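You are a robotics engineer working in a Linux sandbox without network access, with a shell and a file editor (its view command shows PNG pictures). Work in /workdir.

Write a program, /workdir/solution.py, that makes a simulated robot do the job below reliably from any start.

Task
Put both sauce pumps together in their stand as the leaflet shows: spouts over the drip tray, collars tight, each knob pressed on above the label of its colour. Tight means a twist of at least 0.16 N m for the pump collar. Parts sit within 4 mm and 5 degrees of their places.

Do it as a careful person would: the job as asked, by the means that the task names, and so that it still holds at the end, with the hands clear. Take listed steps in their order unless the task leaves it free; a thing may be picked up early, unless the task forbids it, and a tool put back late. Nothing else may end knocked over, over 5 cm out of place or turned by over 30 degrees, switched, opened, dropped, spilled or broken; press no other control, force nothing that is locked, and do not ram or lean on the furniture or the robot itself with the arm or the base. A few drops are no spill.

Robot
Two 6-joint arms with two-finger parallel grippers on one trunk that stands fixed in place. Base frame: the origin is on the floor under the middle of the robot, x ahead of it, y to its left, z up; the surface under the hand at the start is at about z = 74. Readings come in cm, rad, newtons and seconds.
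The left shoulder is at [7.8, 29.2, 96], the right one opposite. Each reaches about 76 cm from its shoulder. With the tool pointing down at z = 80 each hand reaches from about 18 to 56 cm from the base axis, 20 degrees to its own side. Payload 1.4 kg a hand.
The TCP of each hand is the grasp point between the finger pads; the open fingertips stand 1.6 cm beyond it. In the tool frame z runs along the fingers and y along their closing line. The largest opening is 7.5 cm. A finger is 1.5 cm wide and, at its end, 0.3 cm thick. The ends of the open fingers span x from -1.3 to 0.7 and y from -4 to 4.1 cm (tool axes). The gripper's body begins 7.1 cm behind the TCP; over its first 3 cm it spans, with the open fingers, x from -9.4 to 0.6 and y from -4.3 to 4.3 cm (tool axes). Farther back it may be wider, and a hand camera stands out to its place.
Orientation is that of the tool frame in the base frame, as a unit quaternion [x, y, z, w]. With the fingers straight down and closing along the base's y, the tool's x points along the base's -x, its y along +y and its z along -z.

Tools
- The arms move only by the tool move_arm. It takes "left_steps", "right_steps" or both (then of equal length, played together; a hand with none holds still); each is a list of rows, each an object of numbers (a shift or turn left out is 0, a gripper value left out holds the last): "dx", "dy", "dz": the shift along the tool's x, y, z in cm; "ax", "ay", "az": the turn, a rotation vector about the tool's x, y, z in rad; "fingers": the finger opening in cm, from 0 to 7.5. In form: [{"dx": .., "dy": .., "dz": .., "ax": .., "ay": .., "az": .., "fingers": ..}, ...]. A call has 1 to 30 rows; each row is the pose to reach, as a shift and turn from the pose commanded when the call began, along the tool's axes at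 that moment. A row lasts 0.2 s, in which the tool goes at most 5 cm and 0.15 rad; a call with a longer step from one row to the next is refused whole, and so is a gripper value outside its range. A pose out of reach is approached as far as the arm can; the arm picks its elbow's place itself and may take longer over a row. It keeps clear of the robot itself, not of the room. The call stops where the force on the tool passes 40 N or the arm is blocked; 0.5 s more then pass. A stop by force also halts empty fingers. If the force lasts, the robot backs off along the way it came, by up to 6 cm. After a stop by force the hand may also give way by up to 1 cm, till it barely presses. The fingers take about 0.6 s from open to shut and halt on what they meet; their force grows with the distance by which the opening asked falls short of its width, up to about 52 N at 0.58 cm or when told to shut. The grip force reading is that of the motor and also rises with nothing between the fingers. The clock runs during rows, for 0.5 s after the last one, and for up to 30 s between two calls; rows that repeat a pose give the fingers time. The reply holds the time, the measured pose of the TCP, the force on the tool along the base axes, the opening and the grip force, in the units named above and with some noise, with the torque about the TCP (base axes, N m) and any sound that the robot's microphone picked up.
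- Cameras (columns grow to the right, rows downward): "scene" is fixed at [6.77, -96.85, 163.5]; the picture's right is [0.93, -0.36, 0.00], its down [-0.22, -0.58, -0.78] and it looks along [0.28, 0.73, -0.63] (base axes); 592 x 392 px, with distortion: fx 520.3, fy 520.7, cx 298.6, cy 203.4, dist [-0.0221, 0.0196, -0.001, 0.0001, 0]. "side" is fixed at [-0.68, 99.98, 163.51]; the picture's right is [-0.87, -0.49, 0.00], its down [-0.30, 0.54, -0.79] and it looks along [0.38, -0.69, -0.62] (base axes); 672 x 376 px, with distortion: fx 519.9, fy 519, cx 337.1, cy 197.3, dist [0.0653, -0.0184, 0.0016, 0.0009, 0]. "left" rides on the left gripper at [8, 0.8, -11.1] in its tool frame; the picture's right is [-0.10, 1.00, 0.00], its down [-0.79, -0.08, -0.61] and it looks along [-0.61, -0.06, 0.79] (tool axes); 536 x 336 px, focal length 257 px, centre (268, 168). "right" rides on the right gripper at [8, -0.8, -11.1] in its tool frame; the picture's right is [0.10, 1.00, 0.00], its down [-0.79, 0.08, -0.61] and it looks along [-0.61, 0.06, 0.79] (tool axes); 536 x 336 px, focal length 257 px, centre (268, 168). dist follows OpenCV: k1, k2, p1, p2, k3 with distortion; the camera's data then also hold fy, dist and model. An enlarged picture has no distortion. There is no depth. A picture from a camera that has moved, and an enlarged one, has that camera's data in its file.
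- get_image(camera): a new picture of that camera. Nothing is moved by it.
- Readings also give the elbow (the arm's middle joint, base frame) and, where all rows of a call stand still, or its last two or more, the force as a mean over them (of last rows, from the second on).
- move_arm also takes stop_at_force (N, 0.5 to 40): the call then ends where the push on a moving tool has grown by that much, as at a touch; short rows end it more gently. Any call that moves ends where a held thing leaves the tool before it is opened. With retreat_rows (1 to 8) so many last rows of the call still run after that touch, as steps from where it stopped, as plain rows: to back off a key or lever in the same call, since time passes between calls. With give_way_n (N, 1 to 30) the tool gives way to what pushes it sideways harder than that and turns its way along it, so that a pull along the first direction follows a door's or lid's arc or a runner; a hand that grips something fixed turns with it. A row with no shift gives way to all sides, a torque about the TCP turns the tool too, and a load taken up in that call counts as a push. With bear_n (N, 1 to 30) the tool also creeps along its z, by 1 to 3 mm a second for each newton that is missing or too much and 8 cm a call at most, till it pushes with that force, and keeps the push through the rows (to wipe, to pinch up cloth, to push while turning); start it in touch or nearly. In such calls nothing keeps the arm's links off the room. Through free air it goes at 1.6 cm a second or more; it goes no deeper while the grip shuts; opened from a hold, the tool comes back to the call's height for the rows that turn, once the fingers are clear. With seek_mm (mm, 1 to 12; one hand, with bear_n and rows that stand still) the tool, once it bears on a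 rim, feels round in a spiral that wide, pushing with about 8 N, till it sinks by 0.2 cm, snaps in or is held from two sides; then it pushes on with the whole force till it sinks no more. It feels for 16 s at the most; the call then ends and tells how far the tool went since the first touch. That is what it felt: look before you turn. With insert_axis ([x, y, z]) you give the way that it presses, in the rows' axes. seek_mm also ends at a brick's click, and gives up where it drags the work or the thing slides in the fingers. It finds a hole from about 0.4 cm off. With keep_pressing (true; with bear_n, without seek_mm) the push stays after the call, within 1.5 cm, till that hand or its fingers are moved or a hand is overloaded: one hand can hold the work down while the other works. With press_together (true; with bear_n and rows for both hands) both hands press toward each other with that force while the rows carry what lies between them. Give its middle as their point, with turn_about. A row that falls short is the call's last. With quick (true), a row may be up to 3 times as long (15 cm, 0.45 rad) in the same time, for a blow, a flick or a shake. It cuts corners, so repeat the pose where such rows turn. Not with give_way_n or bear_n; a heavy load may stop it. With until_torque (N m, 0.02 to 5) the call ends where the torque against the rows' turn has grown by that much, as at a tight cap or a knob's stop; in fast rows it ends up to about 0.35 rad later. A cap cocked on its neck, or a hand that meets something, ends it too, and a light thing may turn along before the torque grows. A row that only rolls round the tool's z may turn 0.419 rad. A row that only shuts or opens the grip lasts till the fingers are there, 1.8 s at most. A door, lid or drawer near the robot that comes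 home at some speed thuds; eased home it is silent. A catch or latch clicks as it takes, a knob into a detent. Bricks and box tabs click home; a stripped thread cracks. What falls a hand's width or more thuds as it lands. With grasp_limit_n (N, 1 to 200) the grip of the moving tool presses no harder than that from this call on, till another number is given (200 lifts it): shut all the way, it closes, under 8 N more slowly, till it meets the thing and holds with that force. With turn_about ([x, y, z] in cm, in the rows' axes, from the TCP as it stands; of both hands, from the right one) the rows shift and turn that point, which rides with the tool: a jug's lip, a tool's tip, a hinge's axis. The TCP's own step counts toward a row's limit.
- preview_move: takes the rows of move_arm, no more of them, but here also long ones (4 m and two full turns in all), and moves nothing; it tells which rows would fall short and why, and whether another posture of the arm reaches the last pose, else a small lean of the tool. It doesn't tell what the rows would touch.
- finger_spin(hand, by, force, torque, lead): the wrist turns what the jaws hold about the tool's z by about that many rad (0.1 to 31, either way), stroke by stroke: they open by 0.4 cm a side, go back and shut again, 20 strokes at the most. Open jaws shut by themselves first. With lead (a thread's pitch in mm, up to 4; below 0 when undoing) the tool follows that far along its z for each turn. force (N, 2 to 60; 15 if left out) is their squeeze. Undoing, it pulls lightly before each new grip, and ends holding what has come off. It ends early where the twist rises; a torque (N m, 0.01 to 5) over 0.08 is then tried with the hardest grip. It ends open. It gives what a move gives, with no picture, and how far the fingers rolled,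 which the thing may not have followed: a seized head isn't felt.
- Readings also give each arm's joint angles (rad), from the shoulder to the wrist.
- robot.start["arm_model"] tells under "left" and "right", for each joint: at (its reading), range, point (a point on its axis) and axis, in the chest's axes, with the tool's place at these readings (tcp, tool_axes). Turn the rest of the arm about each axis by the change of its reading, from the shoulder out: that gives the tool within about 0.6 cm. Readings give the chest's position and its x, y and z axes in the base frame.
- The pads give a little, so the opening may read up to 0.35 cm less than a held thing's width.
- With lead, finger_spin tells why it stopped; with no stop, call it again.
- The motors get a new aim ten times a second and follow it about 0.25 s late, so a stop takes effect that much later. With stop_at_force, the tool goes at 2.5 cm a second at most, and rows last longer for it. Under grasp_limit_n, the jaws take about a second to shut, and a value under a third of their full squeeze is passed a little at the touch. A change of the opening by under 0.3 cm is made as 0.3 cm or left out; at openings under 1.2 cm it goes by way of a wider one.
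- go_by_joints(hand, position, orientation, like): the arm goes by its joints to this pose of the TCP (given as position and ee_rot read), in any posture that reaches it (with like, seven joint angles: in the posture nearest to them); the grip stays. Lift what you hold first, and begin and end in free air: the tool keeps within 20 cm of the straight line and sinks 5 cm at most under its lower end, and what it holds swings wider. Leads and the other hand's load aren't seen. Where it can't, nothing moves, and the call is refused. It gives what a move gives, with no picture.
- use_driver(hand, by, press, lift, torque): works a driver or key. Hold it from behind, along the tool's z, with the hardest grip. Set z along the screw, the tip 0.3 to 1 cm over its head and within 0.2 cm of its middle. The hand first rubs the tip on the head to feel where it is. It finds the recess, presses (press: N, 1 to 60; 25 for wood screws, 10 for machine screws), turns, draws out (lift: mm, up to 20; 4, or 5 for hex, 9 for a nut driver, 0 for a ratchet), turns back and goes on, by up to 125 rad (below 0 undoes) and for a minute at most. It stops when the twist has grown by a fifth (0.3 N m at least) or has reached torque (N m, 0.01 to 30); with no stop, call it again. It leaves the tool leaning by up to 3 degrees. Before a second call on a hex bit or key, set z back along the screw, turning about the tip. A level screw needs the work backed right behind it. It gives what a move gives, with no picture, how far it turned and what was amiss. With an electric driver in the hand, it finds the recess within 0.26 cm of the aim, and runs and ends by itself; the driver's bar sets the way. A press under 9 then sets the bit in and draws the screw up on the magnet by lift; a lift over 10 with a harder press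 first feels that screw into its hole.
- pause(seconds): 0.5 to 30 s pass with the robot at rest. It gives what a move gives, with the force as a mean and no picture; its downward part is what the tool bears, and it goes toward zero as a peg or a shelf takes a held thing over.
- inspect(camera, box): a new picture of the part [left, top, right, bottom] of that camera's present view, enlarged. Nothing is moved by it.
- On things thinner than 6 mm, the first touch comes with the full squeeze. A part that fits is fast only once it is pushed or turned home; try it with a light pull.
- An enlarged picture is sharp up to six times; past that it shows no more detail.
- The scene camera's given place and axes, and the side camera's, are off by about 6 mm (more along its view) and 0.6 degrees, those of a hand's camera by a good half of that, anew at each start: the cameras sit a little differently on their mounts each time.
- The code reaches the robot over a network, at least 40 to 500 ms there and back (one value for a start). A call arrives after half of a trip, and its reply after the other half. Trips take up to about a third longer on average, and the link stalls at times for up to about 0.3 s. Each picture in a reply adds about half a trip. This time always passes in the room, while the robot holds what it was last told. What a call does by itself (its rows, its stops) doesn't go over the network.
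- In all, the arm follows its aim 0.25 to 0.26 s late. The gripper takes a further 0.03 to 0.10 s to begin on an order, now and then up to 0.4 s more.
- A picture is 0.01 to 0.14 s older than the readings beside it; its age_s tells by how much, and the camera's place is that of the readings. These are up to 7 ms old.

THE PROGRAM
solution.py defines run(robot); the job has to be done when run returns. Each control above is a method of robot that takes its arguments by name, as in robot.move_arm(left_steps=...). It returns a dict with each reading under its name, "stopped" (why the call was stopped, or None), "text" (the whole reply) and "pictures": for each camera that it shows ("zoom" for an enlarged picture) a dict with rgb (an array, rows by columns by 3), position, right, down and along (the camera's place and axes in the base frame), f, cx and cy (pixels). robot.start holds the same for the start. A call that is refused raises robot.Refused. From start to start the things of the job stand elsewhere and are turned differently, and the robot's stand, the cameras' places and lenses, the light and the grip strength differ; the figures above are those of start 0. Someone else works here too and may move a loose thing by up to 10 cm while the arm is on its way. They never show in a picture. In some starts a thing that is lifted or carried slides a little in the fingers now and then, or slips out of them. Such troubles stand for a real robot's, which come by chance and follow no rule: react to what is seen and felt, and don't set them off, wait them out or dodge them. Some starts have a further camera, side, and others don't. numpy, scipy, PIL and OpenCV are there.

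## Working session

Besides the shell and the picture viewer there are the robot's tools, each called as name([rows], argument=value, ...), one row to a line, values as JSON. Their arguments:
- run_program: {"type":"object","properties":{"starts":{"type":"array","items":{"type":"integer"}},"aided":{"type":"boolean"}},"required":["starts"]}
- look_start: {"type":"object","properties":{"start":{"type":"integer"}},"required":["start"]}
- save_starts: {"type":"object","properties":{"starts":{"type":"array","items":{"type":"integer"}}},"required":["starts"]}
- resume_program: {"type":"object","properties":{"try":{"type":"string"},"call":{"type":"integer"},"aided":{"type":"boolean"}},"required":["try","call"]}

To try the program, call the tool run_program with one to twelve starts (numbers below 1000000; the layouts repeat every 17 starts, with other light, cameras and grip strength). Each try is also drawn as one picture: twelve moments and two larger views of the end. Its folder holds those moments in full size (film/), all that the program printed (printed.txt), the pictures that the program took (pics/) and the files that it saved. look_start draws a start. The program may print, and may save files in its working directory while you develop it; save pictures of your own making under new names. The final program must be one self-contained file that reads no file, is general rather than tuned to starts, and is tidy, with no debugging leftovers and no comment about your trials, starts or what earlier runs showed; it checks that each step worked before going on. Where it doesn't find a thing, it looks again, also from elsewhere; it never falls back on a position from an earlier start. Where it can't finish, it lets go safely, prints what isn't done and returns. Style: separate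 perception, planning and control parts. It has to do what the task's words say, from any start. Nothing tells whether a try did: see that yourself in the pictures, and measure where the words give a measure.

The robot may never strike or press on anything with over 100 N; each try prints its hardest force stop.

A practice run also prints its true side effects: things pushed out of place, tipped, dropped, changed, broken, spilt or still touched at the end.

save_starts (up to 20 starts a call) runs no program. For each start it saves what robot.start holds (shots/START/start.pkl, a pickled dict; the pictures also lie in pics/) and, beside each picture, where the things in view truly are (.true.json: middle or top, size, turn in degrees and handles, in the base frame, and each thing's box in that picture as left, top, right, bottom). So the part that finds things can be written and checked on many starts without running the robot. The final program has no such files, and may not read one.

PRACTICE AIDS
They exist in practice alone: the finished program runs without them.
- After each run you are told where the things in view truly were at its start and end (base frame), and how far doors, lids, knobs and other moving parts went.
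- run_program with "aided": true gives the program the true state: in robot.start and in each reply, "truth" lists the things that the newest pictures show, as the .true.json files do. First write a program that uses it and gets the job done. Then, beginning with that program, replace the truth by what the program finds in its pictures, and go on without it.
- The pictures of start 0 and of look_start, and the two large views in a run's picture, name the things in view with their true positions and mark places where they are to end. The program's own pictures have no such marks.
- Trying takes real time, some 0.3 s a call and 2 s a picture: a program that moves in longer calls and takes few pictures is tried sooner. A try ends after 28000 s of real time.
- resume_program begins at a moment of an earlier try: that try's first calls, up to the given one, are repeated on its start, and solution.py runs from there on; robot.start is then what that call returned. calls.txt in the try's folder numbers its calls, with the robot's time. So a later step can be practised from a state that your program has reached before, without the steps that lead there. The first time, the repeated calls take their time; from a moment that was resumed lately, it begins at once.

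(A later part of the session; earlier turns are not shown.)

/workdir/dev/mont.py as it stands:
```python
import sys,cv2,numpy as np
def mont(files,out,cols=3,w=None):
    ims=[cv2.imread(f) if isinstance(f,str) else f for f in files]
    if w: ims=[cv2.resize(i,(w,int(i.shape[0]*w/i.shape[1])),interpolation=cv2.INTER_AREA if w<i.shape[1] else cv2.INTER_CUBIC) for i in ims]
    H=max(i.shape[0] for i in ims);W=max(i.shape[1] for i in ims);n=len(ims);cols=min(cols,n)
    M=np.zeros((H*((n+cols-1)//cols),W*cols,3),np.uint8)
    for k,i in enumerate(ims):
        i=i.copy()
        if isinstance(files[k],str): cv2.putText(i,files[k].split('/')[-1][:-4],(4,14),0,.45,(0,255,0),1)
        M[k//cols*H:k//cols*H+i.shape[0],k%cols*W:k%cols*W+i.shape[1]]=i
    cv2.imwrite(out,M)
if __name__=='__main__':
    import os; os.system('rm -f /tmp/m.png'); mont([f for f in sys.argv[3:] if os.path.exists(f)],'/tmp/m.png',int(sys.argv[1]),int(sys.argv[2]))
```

run_program(starts=[2,7,13], aided=true)

```text
start 2: the program ran to its end; ended at 152 s after 159 calls; force stops 0; side effects: none; picture: runs/011_start2/film.png
truly, at the start (base frame, cm): sauce jar middle [47.0, 26.0, 78.0], turned -82.0 degrees; pump lid middle [49.3, 38.3, 76.8], turned -86.0 degrees; pump barrel middle [27.8, 24.7, 79.0], turned 152.0 degrees; pump plunger middle [35.5, 36.2, 81.1], turned -90.0 degrees; sauce jar middle [54.6, -14.5, 78.0], turned 92.0 degrees; pump lid middle [54.4, -26.3, 76.8], turned -86.0 degrees; pump barrel middle [59.2, 14.9, 79.0], turned -55.0 degrees; pump plunger middle [35.5, 25.2, 81.1], turned -90.0 degrees; drip tray middle [29.2, 7.3, 74.9], turned 91.0 degrees; pump collar middle [41.9, -8.5, 75.4], turned 173.0 degrees; red pump knob middle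 [31.5, -22.2, 75.5], turned 101.0 degrees; pump collar middle [26.9, -12.8, 75.4], turned 34.0 degrees; yellow pump knob middle [39.7, -24.1, 75.5], turned -123.0 degrees; herb dip pot middle [44.5, 52.5, 75.1], turned -80.0 degrees; chilli dip pot middle [55.5, 52.5, 75.1], turned -105.0 degrees
truly, at the end (base frame, cm): sauce jar middle [47.0, 26.0, 78.0], turned -82.0 degrees; pump lid middle [49.3, 38.3, 76.8], turned -86.0 degrees; pump barrel middle [27.8, 24.7, 79.0], turned 152.0 degrees; pump plunger middle [35.5, 36.2, 81.1], turned -90.0 degrees; sauce jar middle [54.6, -14.5, 78.0], turned 92.0 degrees; pump lid middle [54.4, -26.3, 76.8], turned -86.0 degrees; pump barrel middle [59.2, 14.9, 79.0], turned -55.0 degrees; pump plunger middle [35.5, 25.2, 81.1], turned -90.0 degrees; drip tray middle [29.2, 7.3, 74.9], turned 91.0 degrees; pump collar middle [41.9, -8.5, 75.4], turned 173.0 degrees; red pump knob middle [31.5, -22.2, 75.5], turned 101.0 degrees; pump collar middle [26.9, -12.8, 75.4], turned 34.0 degrees; yellow pump knob middle [39.7, -24.1, 75.5], turned -123.0 degrees; herb dip pot middle [44.5, 52.5, 75.1], turned -80.0 degrees; pizza box lid flap middle [41.5, 63.9, 74.1], turned to 0.0 degrees (shut 90.0, open 0.0); chilli dip pot middle [55.5, 52.5, 75.1], turned -105.0 degrees
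truly, parts that move: pizza box lid flap turns from 90 (shut) to 0 (open) degrees: 0 at the start, 0 to 0 on the way, 0 at the end
True

start 7: the program ran to its end; ended at 91 s after 161 calls; force stops 0; side effects: none; picture: runs/011_start7/film.png
truly, at the start (base frame, cm): sauce jar middle [61.5, 20.7, 78.0], turned 69.0 degrees; pump lid middle [70.9, 36.5, 76.8], turned 87.0 degrees; pump barrel middle [52.1, 37.3, 79.0], turned -26.0 degrees; pump plunger middle [45.5, 31.2, 81.1], turned -90.0 degrees; sauce jar middle [59.6, -17.1, 78.0], turned 164.0 degrees; pump lid middle [59.8, -32.4, 76.8], turned -105.0 degrees; pump barrel middle [52.7, 30.7, 79.0], turned 172.0 degrees; pump plunger middle [45.5, 20.2, 81.1], turned -90.0 degrees; drip tray middle [39.7, 3.5, 74.9], turned -82.0 degrees; pump collar middle [49.0, -19.9, 75.4], turned -129.0 degrees; red pump knob middle [38.6, -36.3, 75.5], turned -161.0 degrees; pump collar middle [37.9, -17.8, 75.4], turned 7.0 degrees; yellow pump knob middle [45.4, -28.6, 75.5], turned -73.0 degrees; pizza box right lid wing middle [40.9, 69.7, 74.1], turned to 0.0 degrees (shut 90.0, open 0.0); pizza box lid flap middle [51.5, 58.9, 74.1], turned to 0.0 degrees (shut 90.0, open 0.0); herb dip pot middle [54.5, 47.5, 75.1], turned -80.0 degrees
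truly, at the end (base frame, cm): sauce jar middle [61.5, 20.7, 78.0], turned 69.0 degrees; pump lid middle [70.9, 36.5, 76.8], turned 87.0 degrees; pump barrel middle [52.1, 37.3, 79.0], turned -26.0 degrees; pump plunger middle [45.5, 31.2, 81.1], turned -90.0 degrees; sauce jar middle [59.6, -17.1, 78.0], turned 164.0 degrees; pump lid middle [59.8, -32.4, 76.8], turned -105.0 degrees; pump barrel middle [52.7, 30.7, 79.0], turned 172.0 degrees; pump plunger middle [45.5, 20.2, 81.1], turned -90.0 degrees; drip tray middle [39.7, 3.5, 74.9], turned -82.0 degrees; pump collar middle [49.0, -19.9, 75.4], turned -129.0 degrees; red pump knob middle [38.6, -36.3, 75.5], turned -161.0 degrees; pump collar middle [37.9, -17.8, 75.4], turned 7.0 degrees; yellow pump knob middle [45.4, -28.6, 75.5], turned -73.0 degrees; herb dip pot middle [54.5, 47.5, 75.1], turned -80.0 degrees; pizza box lid flap middle [51.5, 58.9, 74.1], turned to 0.0 degrees (shut 90.0, open 0.0); pizza box right lid wing middle [40.9, 69.7, 74.1], turned to 0.0 degrees (shut 90.0, open 0.0)
truly, parts that move: pizza box right lid wing turns from 90 (shut) to 0 (open) degrees: 0 at the start, 0 to 0 on the way, 0 at the end; pizza box lid flap turns from 90 (shut) to 0 (open) degrees: 0 at the start, 0 to 0 on the way, 0 at the end
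True

start 13: the program ran to its end; ended at 110 s after 160 calls; force stops 0; side effects: none; picture: runs/011_start13/film.png
truly, at the start (base frame, cm): sauce jar middle [50.5, 28.2, 78.0], turned 3.0 degrees; pump lid middle [67.2, 34.3, 76.8], turned 19.0 degrees; pump barrel middle [36.6, 41.3, 79.0], turned 23.0 degrees; pump plunger middle [40.5, 36.2, 81.1], turned -90.0 degrees; sauce jar middle [58.3, -11.9, 78.0], turned -177.0 degrees; pump lid middle [57.7, -27.6, 76.8], turned -87.0 degrees; pump barrel middle [32.2, 20.9, 79.0], turned -38.0 degrees; pump plunger middle [40.5, 25.2, 81.1], turned -90.0 degrees; drip tray middle [37.2, 2.7, 74.9], turned 77.0 degrees; pump collar middle [35.9, -16.6, 75.4], turned 124.0 degrees; red pump knob middle [44.5, -20.6, 75.5], turned 88.0 degrees; pump collar middle [65.9, -2.1, 75.4], turned 90.0 degrees; yellow pump knob middle [31.1, -28.4, 75.5], turned 116.0 degrees; herb dip pot middle [49.5, 52.5, 75.1], turned -80.0 degrees
truly, at the end (base frame, cm): sauce jar middle [50.5, 28.2, 78.0], turned 3.0 degrees; pump lid middle [67.2, 34.3, 76.8], turned 19.0 degrees; pump barrel middle [36.6, 41.3, 79.0], turned 23.0 degrees; pump plunger middle [40.5, 36.2, 81.1], turned -90.0 degrees; sauce jar middle [58.3, -11.9, 78.0], turned -177.0 degrees; pump lid middle [57.7, -27.6, 76.8], turned -87.0 degrees; pump barrel middle [32.2, 20.9, 79.0], turned -38.0 degrees; pump plunger middle [40.5, 25.2, 81.1], turned -90.0 degrees; drip tray middle [37.2, 2.7, 74.9], turned 77.0 degrees; pump collar middle [35.9, -16.6, 75.4], turned 124.0 degrees; red pump knob middle [44.5, -20.6, 75.5], turned 88.0 degrees; pump collar middle [65.9, -2.1, 75.4], turned 90.0 degrees; yellow pump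 knob middle [31.1, -28.4, 75.5], turned 116.0 degrees; herb dip pot middle [49.5, 52.5, 75.1], turned -80.0 degrees; pizza box lid flap middle [46.5, 63.9, 74.1], turned to 0.0 degrees (shut 90.0, open 0.0); chilli dip pot middle [60.5, 52.5, 75.1], turned -105.0 degrees
truly, parts that move: pizza box lid flap turns from 90 (shut) to 0 (open) degrees: 0 at the start, 0 to 0 on the way, 0 at the end; pizza box right lid wing turns from 90 (shut) to 0 (open) degrees: 0 at the start, 0 to 0 on the way, 0 at the end
True
```

```bash
cd /workdir; ls runs | tail -3; d=$(ls -d runs/*_start7|tail -1); python3 dev/mont.py 3 0 $d/finger_*7.5.png $d/finger_right2.5.png $d/finger_right0.png $d/finger_left0.png $d/gside.png
```

```text
011_start13
011_start2
011_start7
```

View /tmp/m.png

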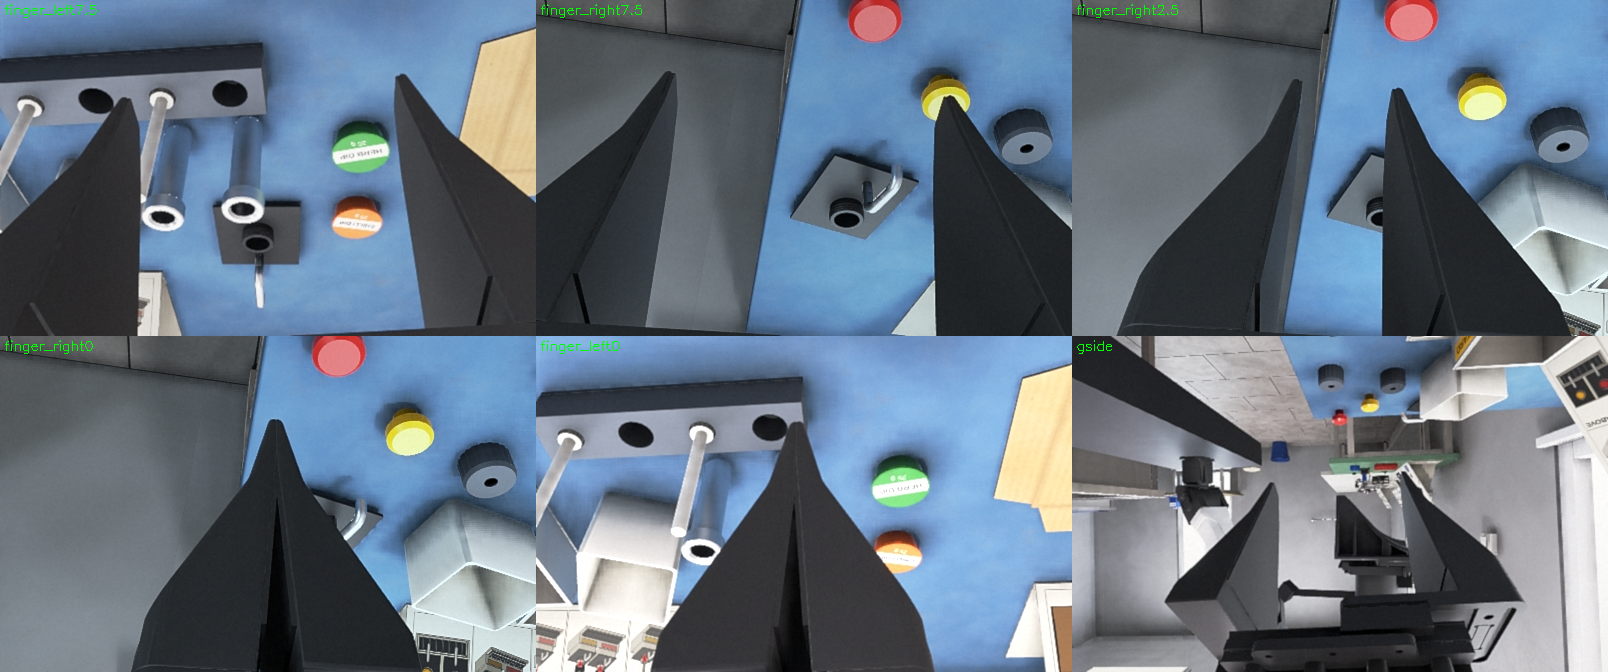

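```bash
cd /workdir; ls; ls src dev runs; wc -l src/*.py dev/*.py
```

```text
dev
pics
runs
shots
solution.py
src
start0
dev:
__pycache__
armerr.py
bundle.py
ex.py
models.py
mont.py
t1.py
t2.py
t_kin.py
viz.py

runs:
002_start0
003_start0
004_start0
005_start0
006_start0
007_start0
008_start0
009_start0
010_start0
010_start10
010_start4
011_start13
011_start2
011_start7

src:
__pycache__
a_geometry.py
b_shapes.py
d_vision.py
e_belief.py
  158 src/a_geometry.py
  173 src/b_shapes.py
  145 src/d_vision.py
  216 src/e_belief.py
   31 dev/armerr.py
   57 dev/bundle.py
   53 dev/ex.py
   53 dev/models.py
   13 dev/mont.py
   15 dev/t1.py
   40 dev/t2.py
   21 dev/t_kin.py
   11 dev/viz.py
  986 total
```

```bash
cd /workdir; cat src/a_geometry.py src/b_shapes.py
```

```text
import math

import cv2
import numpy as np
from scipy.optimize import least_squares
from scipy.spatial.transform import Rotation


# ---------------------------------------------------------------- geometry (cm, rad)

UP = np.array([0.0, 0.0, 1.0])


def unit(v):
    v = np.asarray(v, float)
    return v / np.maximum(np.linalg.norm(v, axis=-1, keepdims=True), 1e-12)


def wrap(angle, period=2 * math.pi):
    return (angle + period / 2) % period - period / 2


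def rot(vector):
    return cv2.Rodrigues(np.asarray(vector, float))[0]


def rotvec(matrix):
    return Rotation.from_matrix(matrix[:3, :3]).as_rotvec()


def pose(position=(0, 0, 0), rotation=None):
    T = np.eye(4)
    T[:3, 3] = position
    if rotation is not None:
        T[:3, :3] = rotation
    return T


def flat_pose(x, y, z, yaw=0.0):
    return pose((x, y, z), rot((0, 0, yaw)))


def inverse(T):
    return pose(-T[:3, :3].T @ T[:3, 3], T[:3, :3].T)


def apply(T, points):
    return np.asarray(points, float) @ T[:3, :3].T + T[:3, 3]


def shifted(T, shift):
    return pose(T[:3, 3] + shift, T[:3, :3])


def yaw_of(T):
    return math.atan2(T[1, 0] - T[0, 1], T[0, 0] + T[1, 1])


def tilt_of(T):
    return math.acos(min(1.0, max(-1.0, T[2, 2])))


def blend(A, B, s):
    turn = rotvec(B[:3, :3] @ A[:3, :3].T)
    return pose(A[:3, 3] + s * (B[:3, 3] - A[:3, 3]), rot(s * turn) @ A[:3, :3])


def gap(A, B):
    """Distance and angle between two poses."""
    return (float(np.linalg.norm(A[:3, 3] - B[:3, 3])),
            float(np.linalg.norm(rotvec(A[:3, :3].T @ B[:3, :3]))))


def tool_rotation(heading, pitch):
    """Jaws level, fingers leaning from straight down by pitch towards heading."""
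    c, s = math.cos(pitch), math.sin(pitch)
    return rot((0, 0, heading)) @ np.array([[-c, 0, s], [0, 1, 0], [-s, 0, -c]])


class Kinematics:
    """Forward and inverse kinematics of one arm, from the robot's own arm model."""

    MOVING = [0, 1, 3, 4, 5, 6]

    def __init__(self, model, chest_position, chest_axes):
        chest = pose(chest_position, np.array(chest_axes, float).T)
        pick = lambda key: np.array(model[key], float)[self.MOVING]
        self.at, self.range = pick("at"), pick("range")
        self.points = apply(chest, pick("point"))
        self.axes = unit(pick("axis") @ chest[:3, :3].T)
        u, _, vt = np.linalg.svd(np.array(model["tool_axes"], float).T)
        self.tool = chest @ pose(model["tcp"], u @ vt)
        self.base = self.points[0]
        p, a = self.points, self.axes
        along = np.linalg.lstsq(np.stack([a[4], -a[5]], 1), p[5] - p[4], rcond=None)[0]
        self.wrist = p[4] + along[0] * a[4]
        self.wrist_in_tool = apply(inverse(self.tool), self.wrist)
        radial = np.cross(a[1], UP)
        self.heading = math.atan2(radial[1], radial[0])
        plane = lambda v: complex(v @ radial, v[2])
        self.shoulder = plane(p[1] - p[0])
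        self.upper, self.fore = plane(p[2] - p[1]), plane(p[3] - p[2])
        self.stub, self.swing = plane(self.wrist - p[3]), plane(a[4])

    def frames(self, q):
        """How each link has moved from the model's posture."""
        T, out = np.eye(4), []
        for point, axis, angle in zip(self.points, self.axes, np.asarray(q) - self.at):
            R = rot(axis * angle)
            T = T @ pose(point - R @ point, R)
            out.append(T)
        return out

    def forward(self, q):
        return self.frames(q)[-1] @ self.tool

    def joints_in_space(self, q):
        frames = self.frames(q)
        points = np.array([apply(F, p) for F, p in zip(frames, self.points)])
        axes = np.array([F[:3, :3] @ a for F, a in zip(frames, self.axes)])
        return points, axes, frames[-1] @ self.tool

    def jacobian(self, q):
        points, axes, T = self.joints_in_space(q)
        return np.vstack([np.cross(axes, T[:3, 3] - points).T, axes.T])

    def inverse(self, T):
        """Joint angles (elbow up) for a tool pose, or None beyond the arm's length; ranges are not checked."""
        a = self.axes
        wrist = apply(T, self.wrist_in_tool) - self.base
        heading = math.atan2(wrist[1], wrist[0])
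        R = rot((0, 0, self.heading - heading)) @ T[:3, :3] @ self.tool[:3, :3].T
        radial = np.cross(a[1], UP)
        roll_axis = R @ a[5]
        side = np.sign(np.cross(a[1], a[5]) @ a[4])
        swing = unit(np.cross(a[1], roll_axis)) * side
        lean = np.angle(complex(swing @ radial, swing[2]) / self.swing)
        goal = complex(math.hypot(wrist[0], wrist[1]), wrist[2]) - self.shoulder - self.stub * np.exp(1j * lean)
        l1, l2, d = abs(self.upper), abs(self.fore), abs(goal)
        if not abs(l1 - l2) < d < l1 + l2:
            return None
        upper = np.angle(goal) + math.acos((l1 * l1 + d * d - l2 * l2) / (2 * l1 * d))
        fore = np.angle(goal - l1 * np.exp(1j * upper))
        turns = -np.array([upper - np.angle(self.upper), fore - np.angle(self.fore), lean])
        R = rot(-a[1] * turns[2]) @ R
        about = lambda axis, u, v: math.atan2(np.cross(u, v) @ axis, u @ v - (u @ axis) * (v @ axis))
        q5 = about(a[4], a[5], R @ a[5])
        q6 = about(a[5], a[4], rot(-a[4] * q5) @ R @ a[4])
        change = [(heading - self.heading) * np.sign(a[0, 2]), turns[0], turns[1] - turns[0],
                  turns[2] - turns[1], q5, q6]
        middle = self.range.mean(1)
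        return middle + wrap(self.at + change - middle)

    def margin(self, q):
        """The smallest distance of a joint from the end of its range."""
        if q is None:
            return -1.0
        return float(np.minimum(q - self.range[:, 0], self.range[:, 1] - q).min())
from a_geometry import *  # build:drop

# ---------------------------------------------------------------- shapes of the things

FACETS = np.array([(math.cos(a), math.sin(a)) for a in np.arange(16) * math.pi / 8])


def disc(radius, x=0.0, y=0.0):
    """A cross-section is (x, y, half length, half width, corner radius)."""
    return np.array([x, y, radius, radius, radius])


def rect(x0, x1, y0, y1, corner=0.0):
    return np.array([(x0 + x1) / 2, (y0 + y1) / 2, (x1 - x0) / 2, (y1 - y0) / 2, corner])


def centred(length, width, corner=0.0):
    return np.array([0.0, 0.0, length / 2, width / 2, corner])


def section_distance(section, xy):
    q = np.abs(xy - section[..., :2]) - section[..., 2:4] + section[..., 4:5]
    outside = np.maximum(q, 0)
    return np.hypot(outside[..., 0], outside[..., 1]) + np.minimum(q.max(-1), 0) - section[..., 4]


def section_lines(section, z):
    """The outline of a cross-section as runs of (points, tangents)."""
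    x, y, a, b, r = section
    runs = []
    for k, (sx, sy) in enumerate(((1, 1), (-1, 1), (-1, -1), (1, -1))):
        corner = np.array([x + sx * (a - r), y + sy * (b - r), z])
        if r > 0.2:
            n = 10 if a - r < 0.01 else 3
            angle = (k + (np.arange(n) + 0.5) / n) * math.pi / 2
            out = np.stack([np.cos(angle), np.sin(angle), 0 * angle], 1)
            runs.append((corner + r * out, np.cross(UP, out)))
        out = np.array([-math.sin(k * math.pi / 2), math.cos(k * math.pi / 2), 0])
        along = np.cross(UP, out)
        length = 2 * ((b if k % 2 else a) - r)
        if length > 0.8:
            runs.append(straight_line(corner + r * out, corner + r * out + length * along))
    return runs


def straight_line(start, end):
    n = int(min(24, 4 + np.linalg.norm(end - start) / 0.47))
    s = (np.arange(n)[:, None] + 0.5) / n
    return start + s * (end - start), np.tile(unit(end - start), (n, 1))


class Solid:
    """The body between two cross-sections, with an optional straight hole.

    lines names the edges that show: b and t the lower and upper outline, B and T those of the hole,
    s the sides.
    """

    def __init__(self, low, z0, z1, high=None, hole=None, lines="bts", frame=None):
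        self.low, self.high = low, low if high is None else high
        self.z0, self.z1, self.hole, self.lines = z0, z1, hole, lines
        self.frame = np.eye(4) if frame is None else frame
        self.into = inverse(self.frame)
        support = lambda s: FACETS @ s[:2] + np.abs(FACETS) @ (s[2:4] - s[4]) + s[4]
        slope = (support(self.high) - support(self.low)) / (z1 - z0)
        self.normals = np.vstack([np.column_stack([FACETS, -slope]), [UP, -UP]])
        skin = 0.03 + 0.025 * self.low[4]
        self.offsets = np.concatenate([support(self.low) - slope * z0 - skin, [z1 - 0.02, -z0 - 0.02]])
        middle = (self.low[:2] + self.high[:2]) / 2
        self.middle = apply(self.frame, [*middle, (z0 + z1) / 2])
        reach = max(np.linalg.norm(np.abs(s[:2] - middle) + s[2:4]) for s in (self.low, self.high))
        self.radius = math.hypot(reach, (z1 - z0) / 2)

    def placed(self, runs):
        return [(apply(self.frame, p), t @ self.frame[:3, :3].T) for p, t in runs]

    def corners(self, section, z):
        return [np.array([section[0] + sx * (section[2] - section[4]), section[1] + sy * (section[3] - section[4]), z])
                for sx, sy in ((1, 1), (-1, 1), (-1, -1), (1, -1))]

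    def creases(self):
        runs = []
        for flag, section, z in (("b", self.low, self.z0), ("t", self.high, self.z1),
                                 ("B", self.hole, self.z0), ("T", self.hole, self.z1)):
            if flag in self.lines:
                runs += section_lines(section, z)
        if "s" in self.lines and self.low[4] == 0:
            runs += map(straight_line, self.corners(self.low, self.z0), self.corners(self.high, self.z1))
        return self.placed(runs)

    def limbs(self, eye):
        """Where the round sides turn away from the eye."""
        if "s" not in self.lines or self.low[4] == 0:
            return []
        eye = apply(self.into, eye)
        r0, r1 = self.low[4], self.high[4]
        at_eye = r0 + (r1 - r0) * (eye[2] - self.z0) / (self.z1 - self.z0)
        is_round = self.low[2] - r0 < 0.01
        runs = []
        for low, high in list(zip(self.corners(self.low, self.z0), self.corners(self.high, self.z1)))[:1 if is_round else 4]:
            toward = eye[:2] - low[:2]
            if abs(at_eye) >= 0.9 * np.linalg.norm(toward):
                continue
            for side in (-1, 1):
                angle = math.atan2(toward[1], toward[0]) + side * math.acos(at_eye / np.linalg.norm(toward))
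                out = np.array([math.cos(angle), math.sin(angle), 0])
                if is_round or np.all(out[:2] * (low[:2] - self.low[:2]) >= 0):
                    runs.append(straight_line(low + r0 * out, high + r1 * out))
        return self.placed(runs)

    def blocks(self, eye, points):
        """Which of the points this solid hides from the eye."""
        eye, rays = apply(self.into, eye), (points - eye) @ self.frame[:3, :3]
        room, speed = self.offsets - self.normals @ eye, rays @ self.normals.T
        t = room / np.where(np.abs(speed) < 1e-9, 1e-9, speed)
        enter = np.where(speed <= -1e-9, t, 0).max(1)
        leave = np.where(speed > -1e-9, t, 1).min(1)
        hit = np.maximum(enter, 0) < np.minimum(leave, 1)
        if self.hole is not None:
            inside = lambda s: section_distance(self.hole, eye[:2] + s[:, None] * rays[:, :2]) < 0.04
            hit &= ~(inside(np.maximum(enter, 0)) & inside(np.minimum(leave, 1)))
        return hit

    def distance(self, points):
        p = apply(self.into, points)
        s = np.clip((p[:, 2:] - self.z0) / (self.z1 - self.z0), 0, 1)
        flat = section_distance(self.low + s * (self.high - self.low), p[:, :2])
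        if self.hole is not None:
            flat = np.maximum(flat, -section_distance(self.hole, p[:, :2]))
        tall = np.maximum(self.z0 - p[:, 2], p[:, 2] - self.z1)
        return np.hypot(np.maximum(flat, 0), np.maximum(tall, 0)) + np.minimum(np.maximum(flat, tall), 0)


def rod(start, end, radius, lines="s"):
    start, end = np.array(start, float), np.array(end, float)
    axis = unit(end - start)
    turn = unit(np.cross(UP, axis) + [1e-9, 0, 0]) * math.acos(np.clip(axis[2], -1, 1))
    return Solid(disc(radius), 0, np.linalg.norm(end - start), lines=lines, frame=pose(start, rot(turn)))


class Shape:
    """Solids in a thing's own frame: the origin in the middle of its foot, z up."""

    def __init__(self, solids, marks=(), period=2 * math.pi):
        self.solids, self.period = solids, period
        self.creases = [run for solid in solids for run in solid.creases()] + list(marks)
        middles = np.array([s.middle for s in solids])
        self.middles, self.radii = middles, np.array([s.radius for s in solids])
        self.middle = (middles.max(0) + middles.min(0)) / 2
        self.radius = float((np.linalg.norm(middles - self.middle, axis=1) + self.radii).max())

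    def outline(self, eye):
        """Points, tangents, run numbers and spacing of the edges, hidden ones included."""
        runs = self.creases + [run for solid in self.solids for run in solid.limbs(eye)]
        number = np.repeat(np.arange(len(runs)), [len(p) for p, _ in runs])
        points = np.vstack([p for p, _ in runs])
        first = np.searchsorted(number, np.arange(len(runs)))
        spacing = np.linalg.norm(points[first + 1] - points[first], axis=1)
        return points, np.vstack([t for _, t in runs]), number, spacing[number]

    def hides(self, eye, points):
        hidden = np.zeros(len(points), bool)
        rays = unit(points - eye)
        toward = self.middles - eye
        near = (toward ** 2).sum(1) - (rays @ toward.T) ** 2 < self.radii ** 2
        for solid, candidates in zip(self.solids, near.T):
            index = np.flatnonzero(candidates & ~hidden)
            if len(index):
                hidden[index] = solid.blocks(eye, points[index])
        return hidden

    def distance(self, points):
        return np.min([solid.distance(points) for solid in self.solids], axis=0)
```

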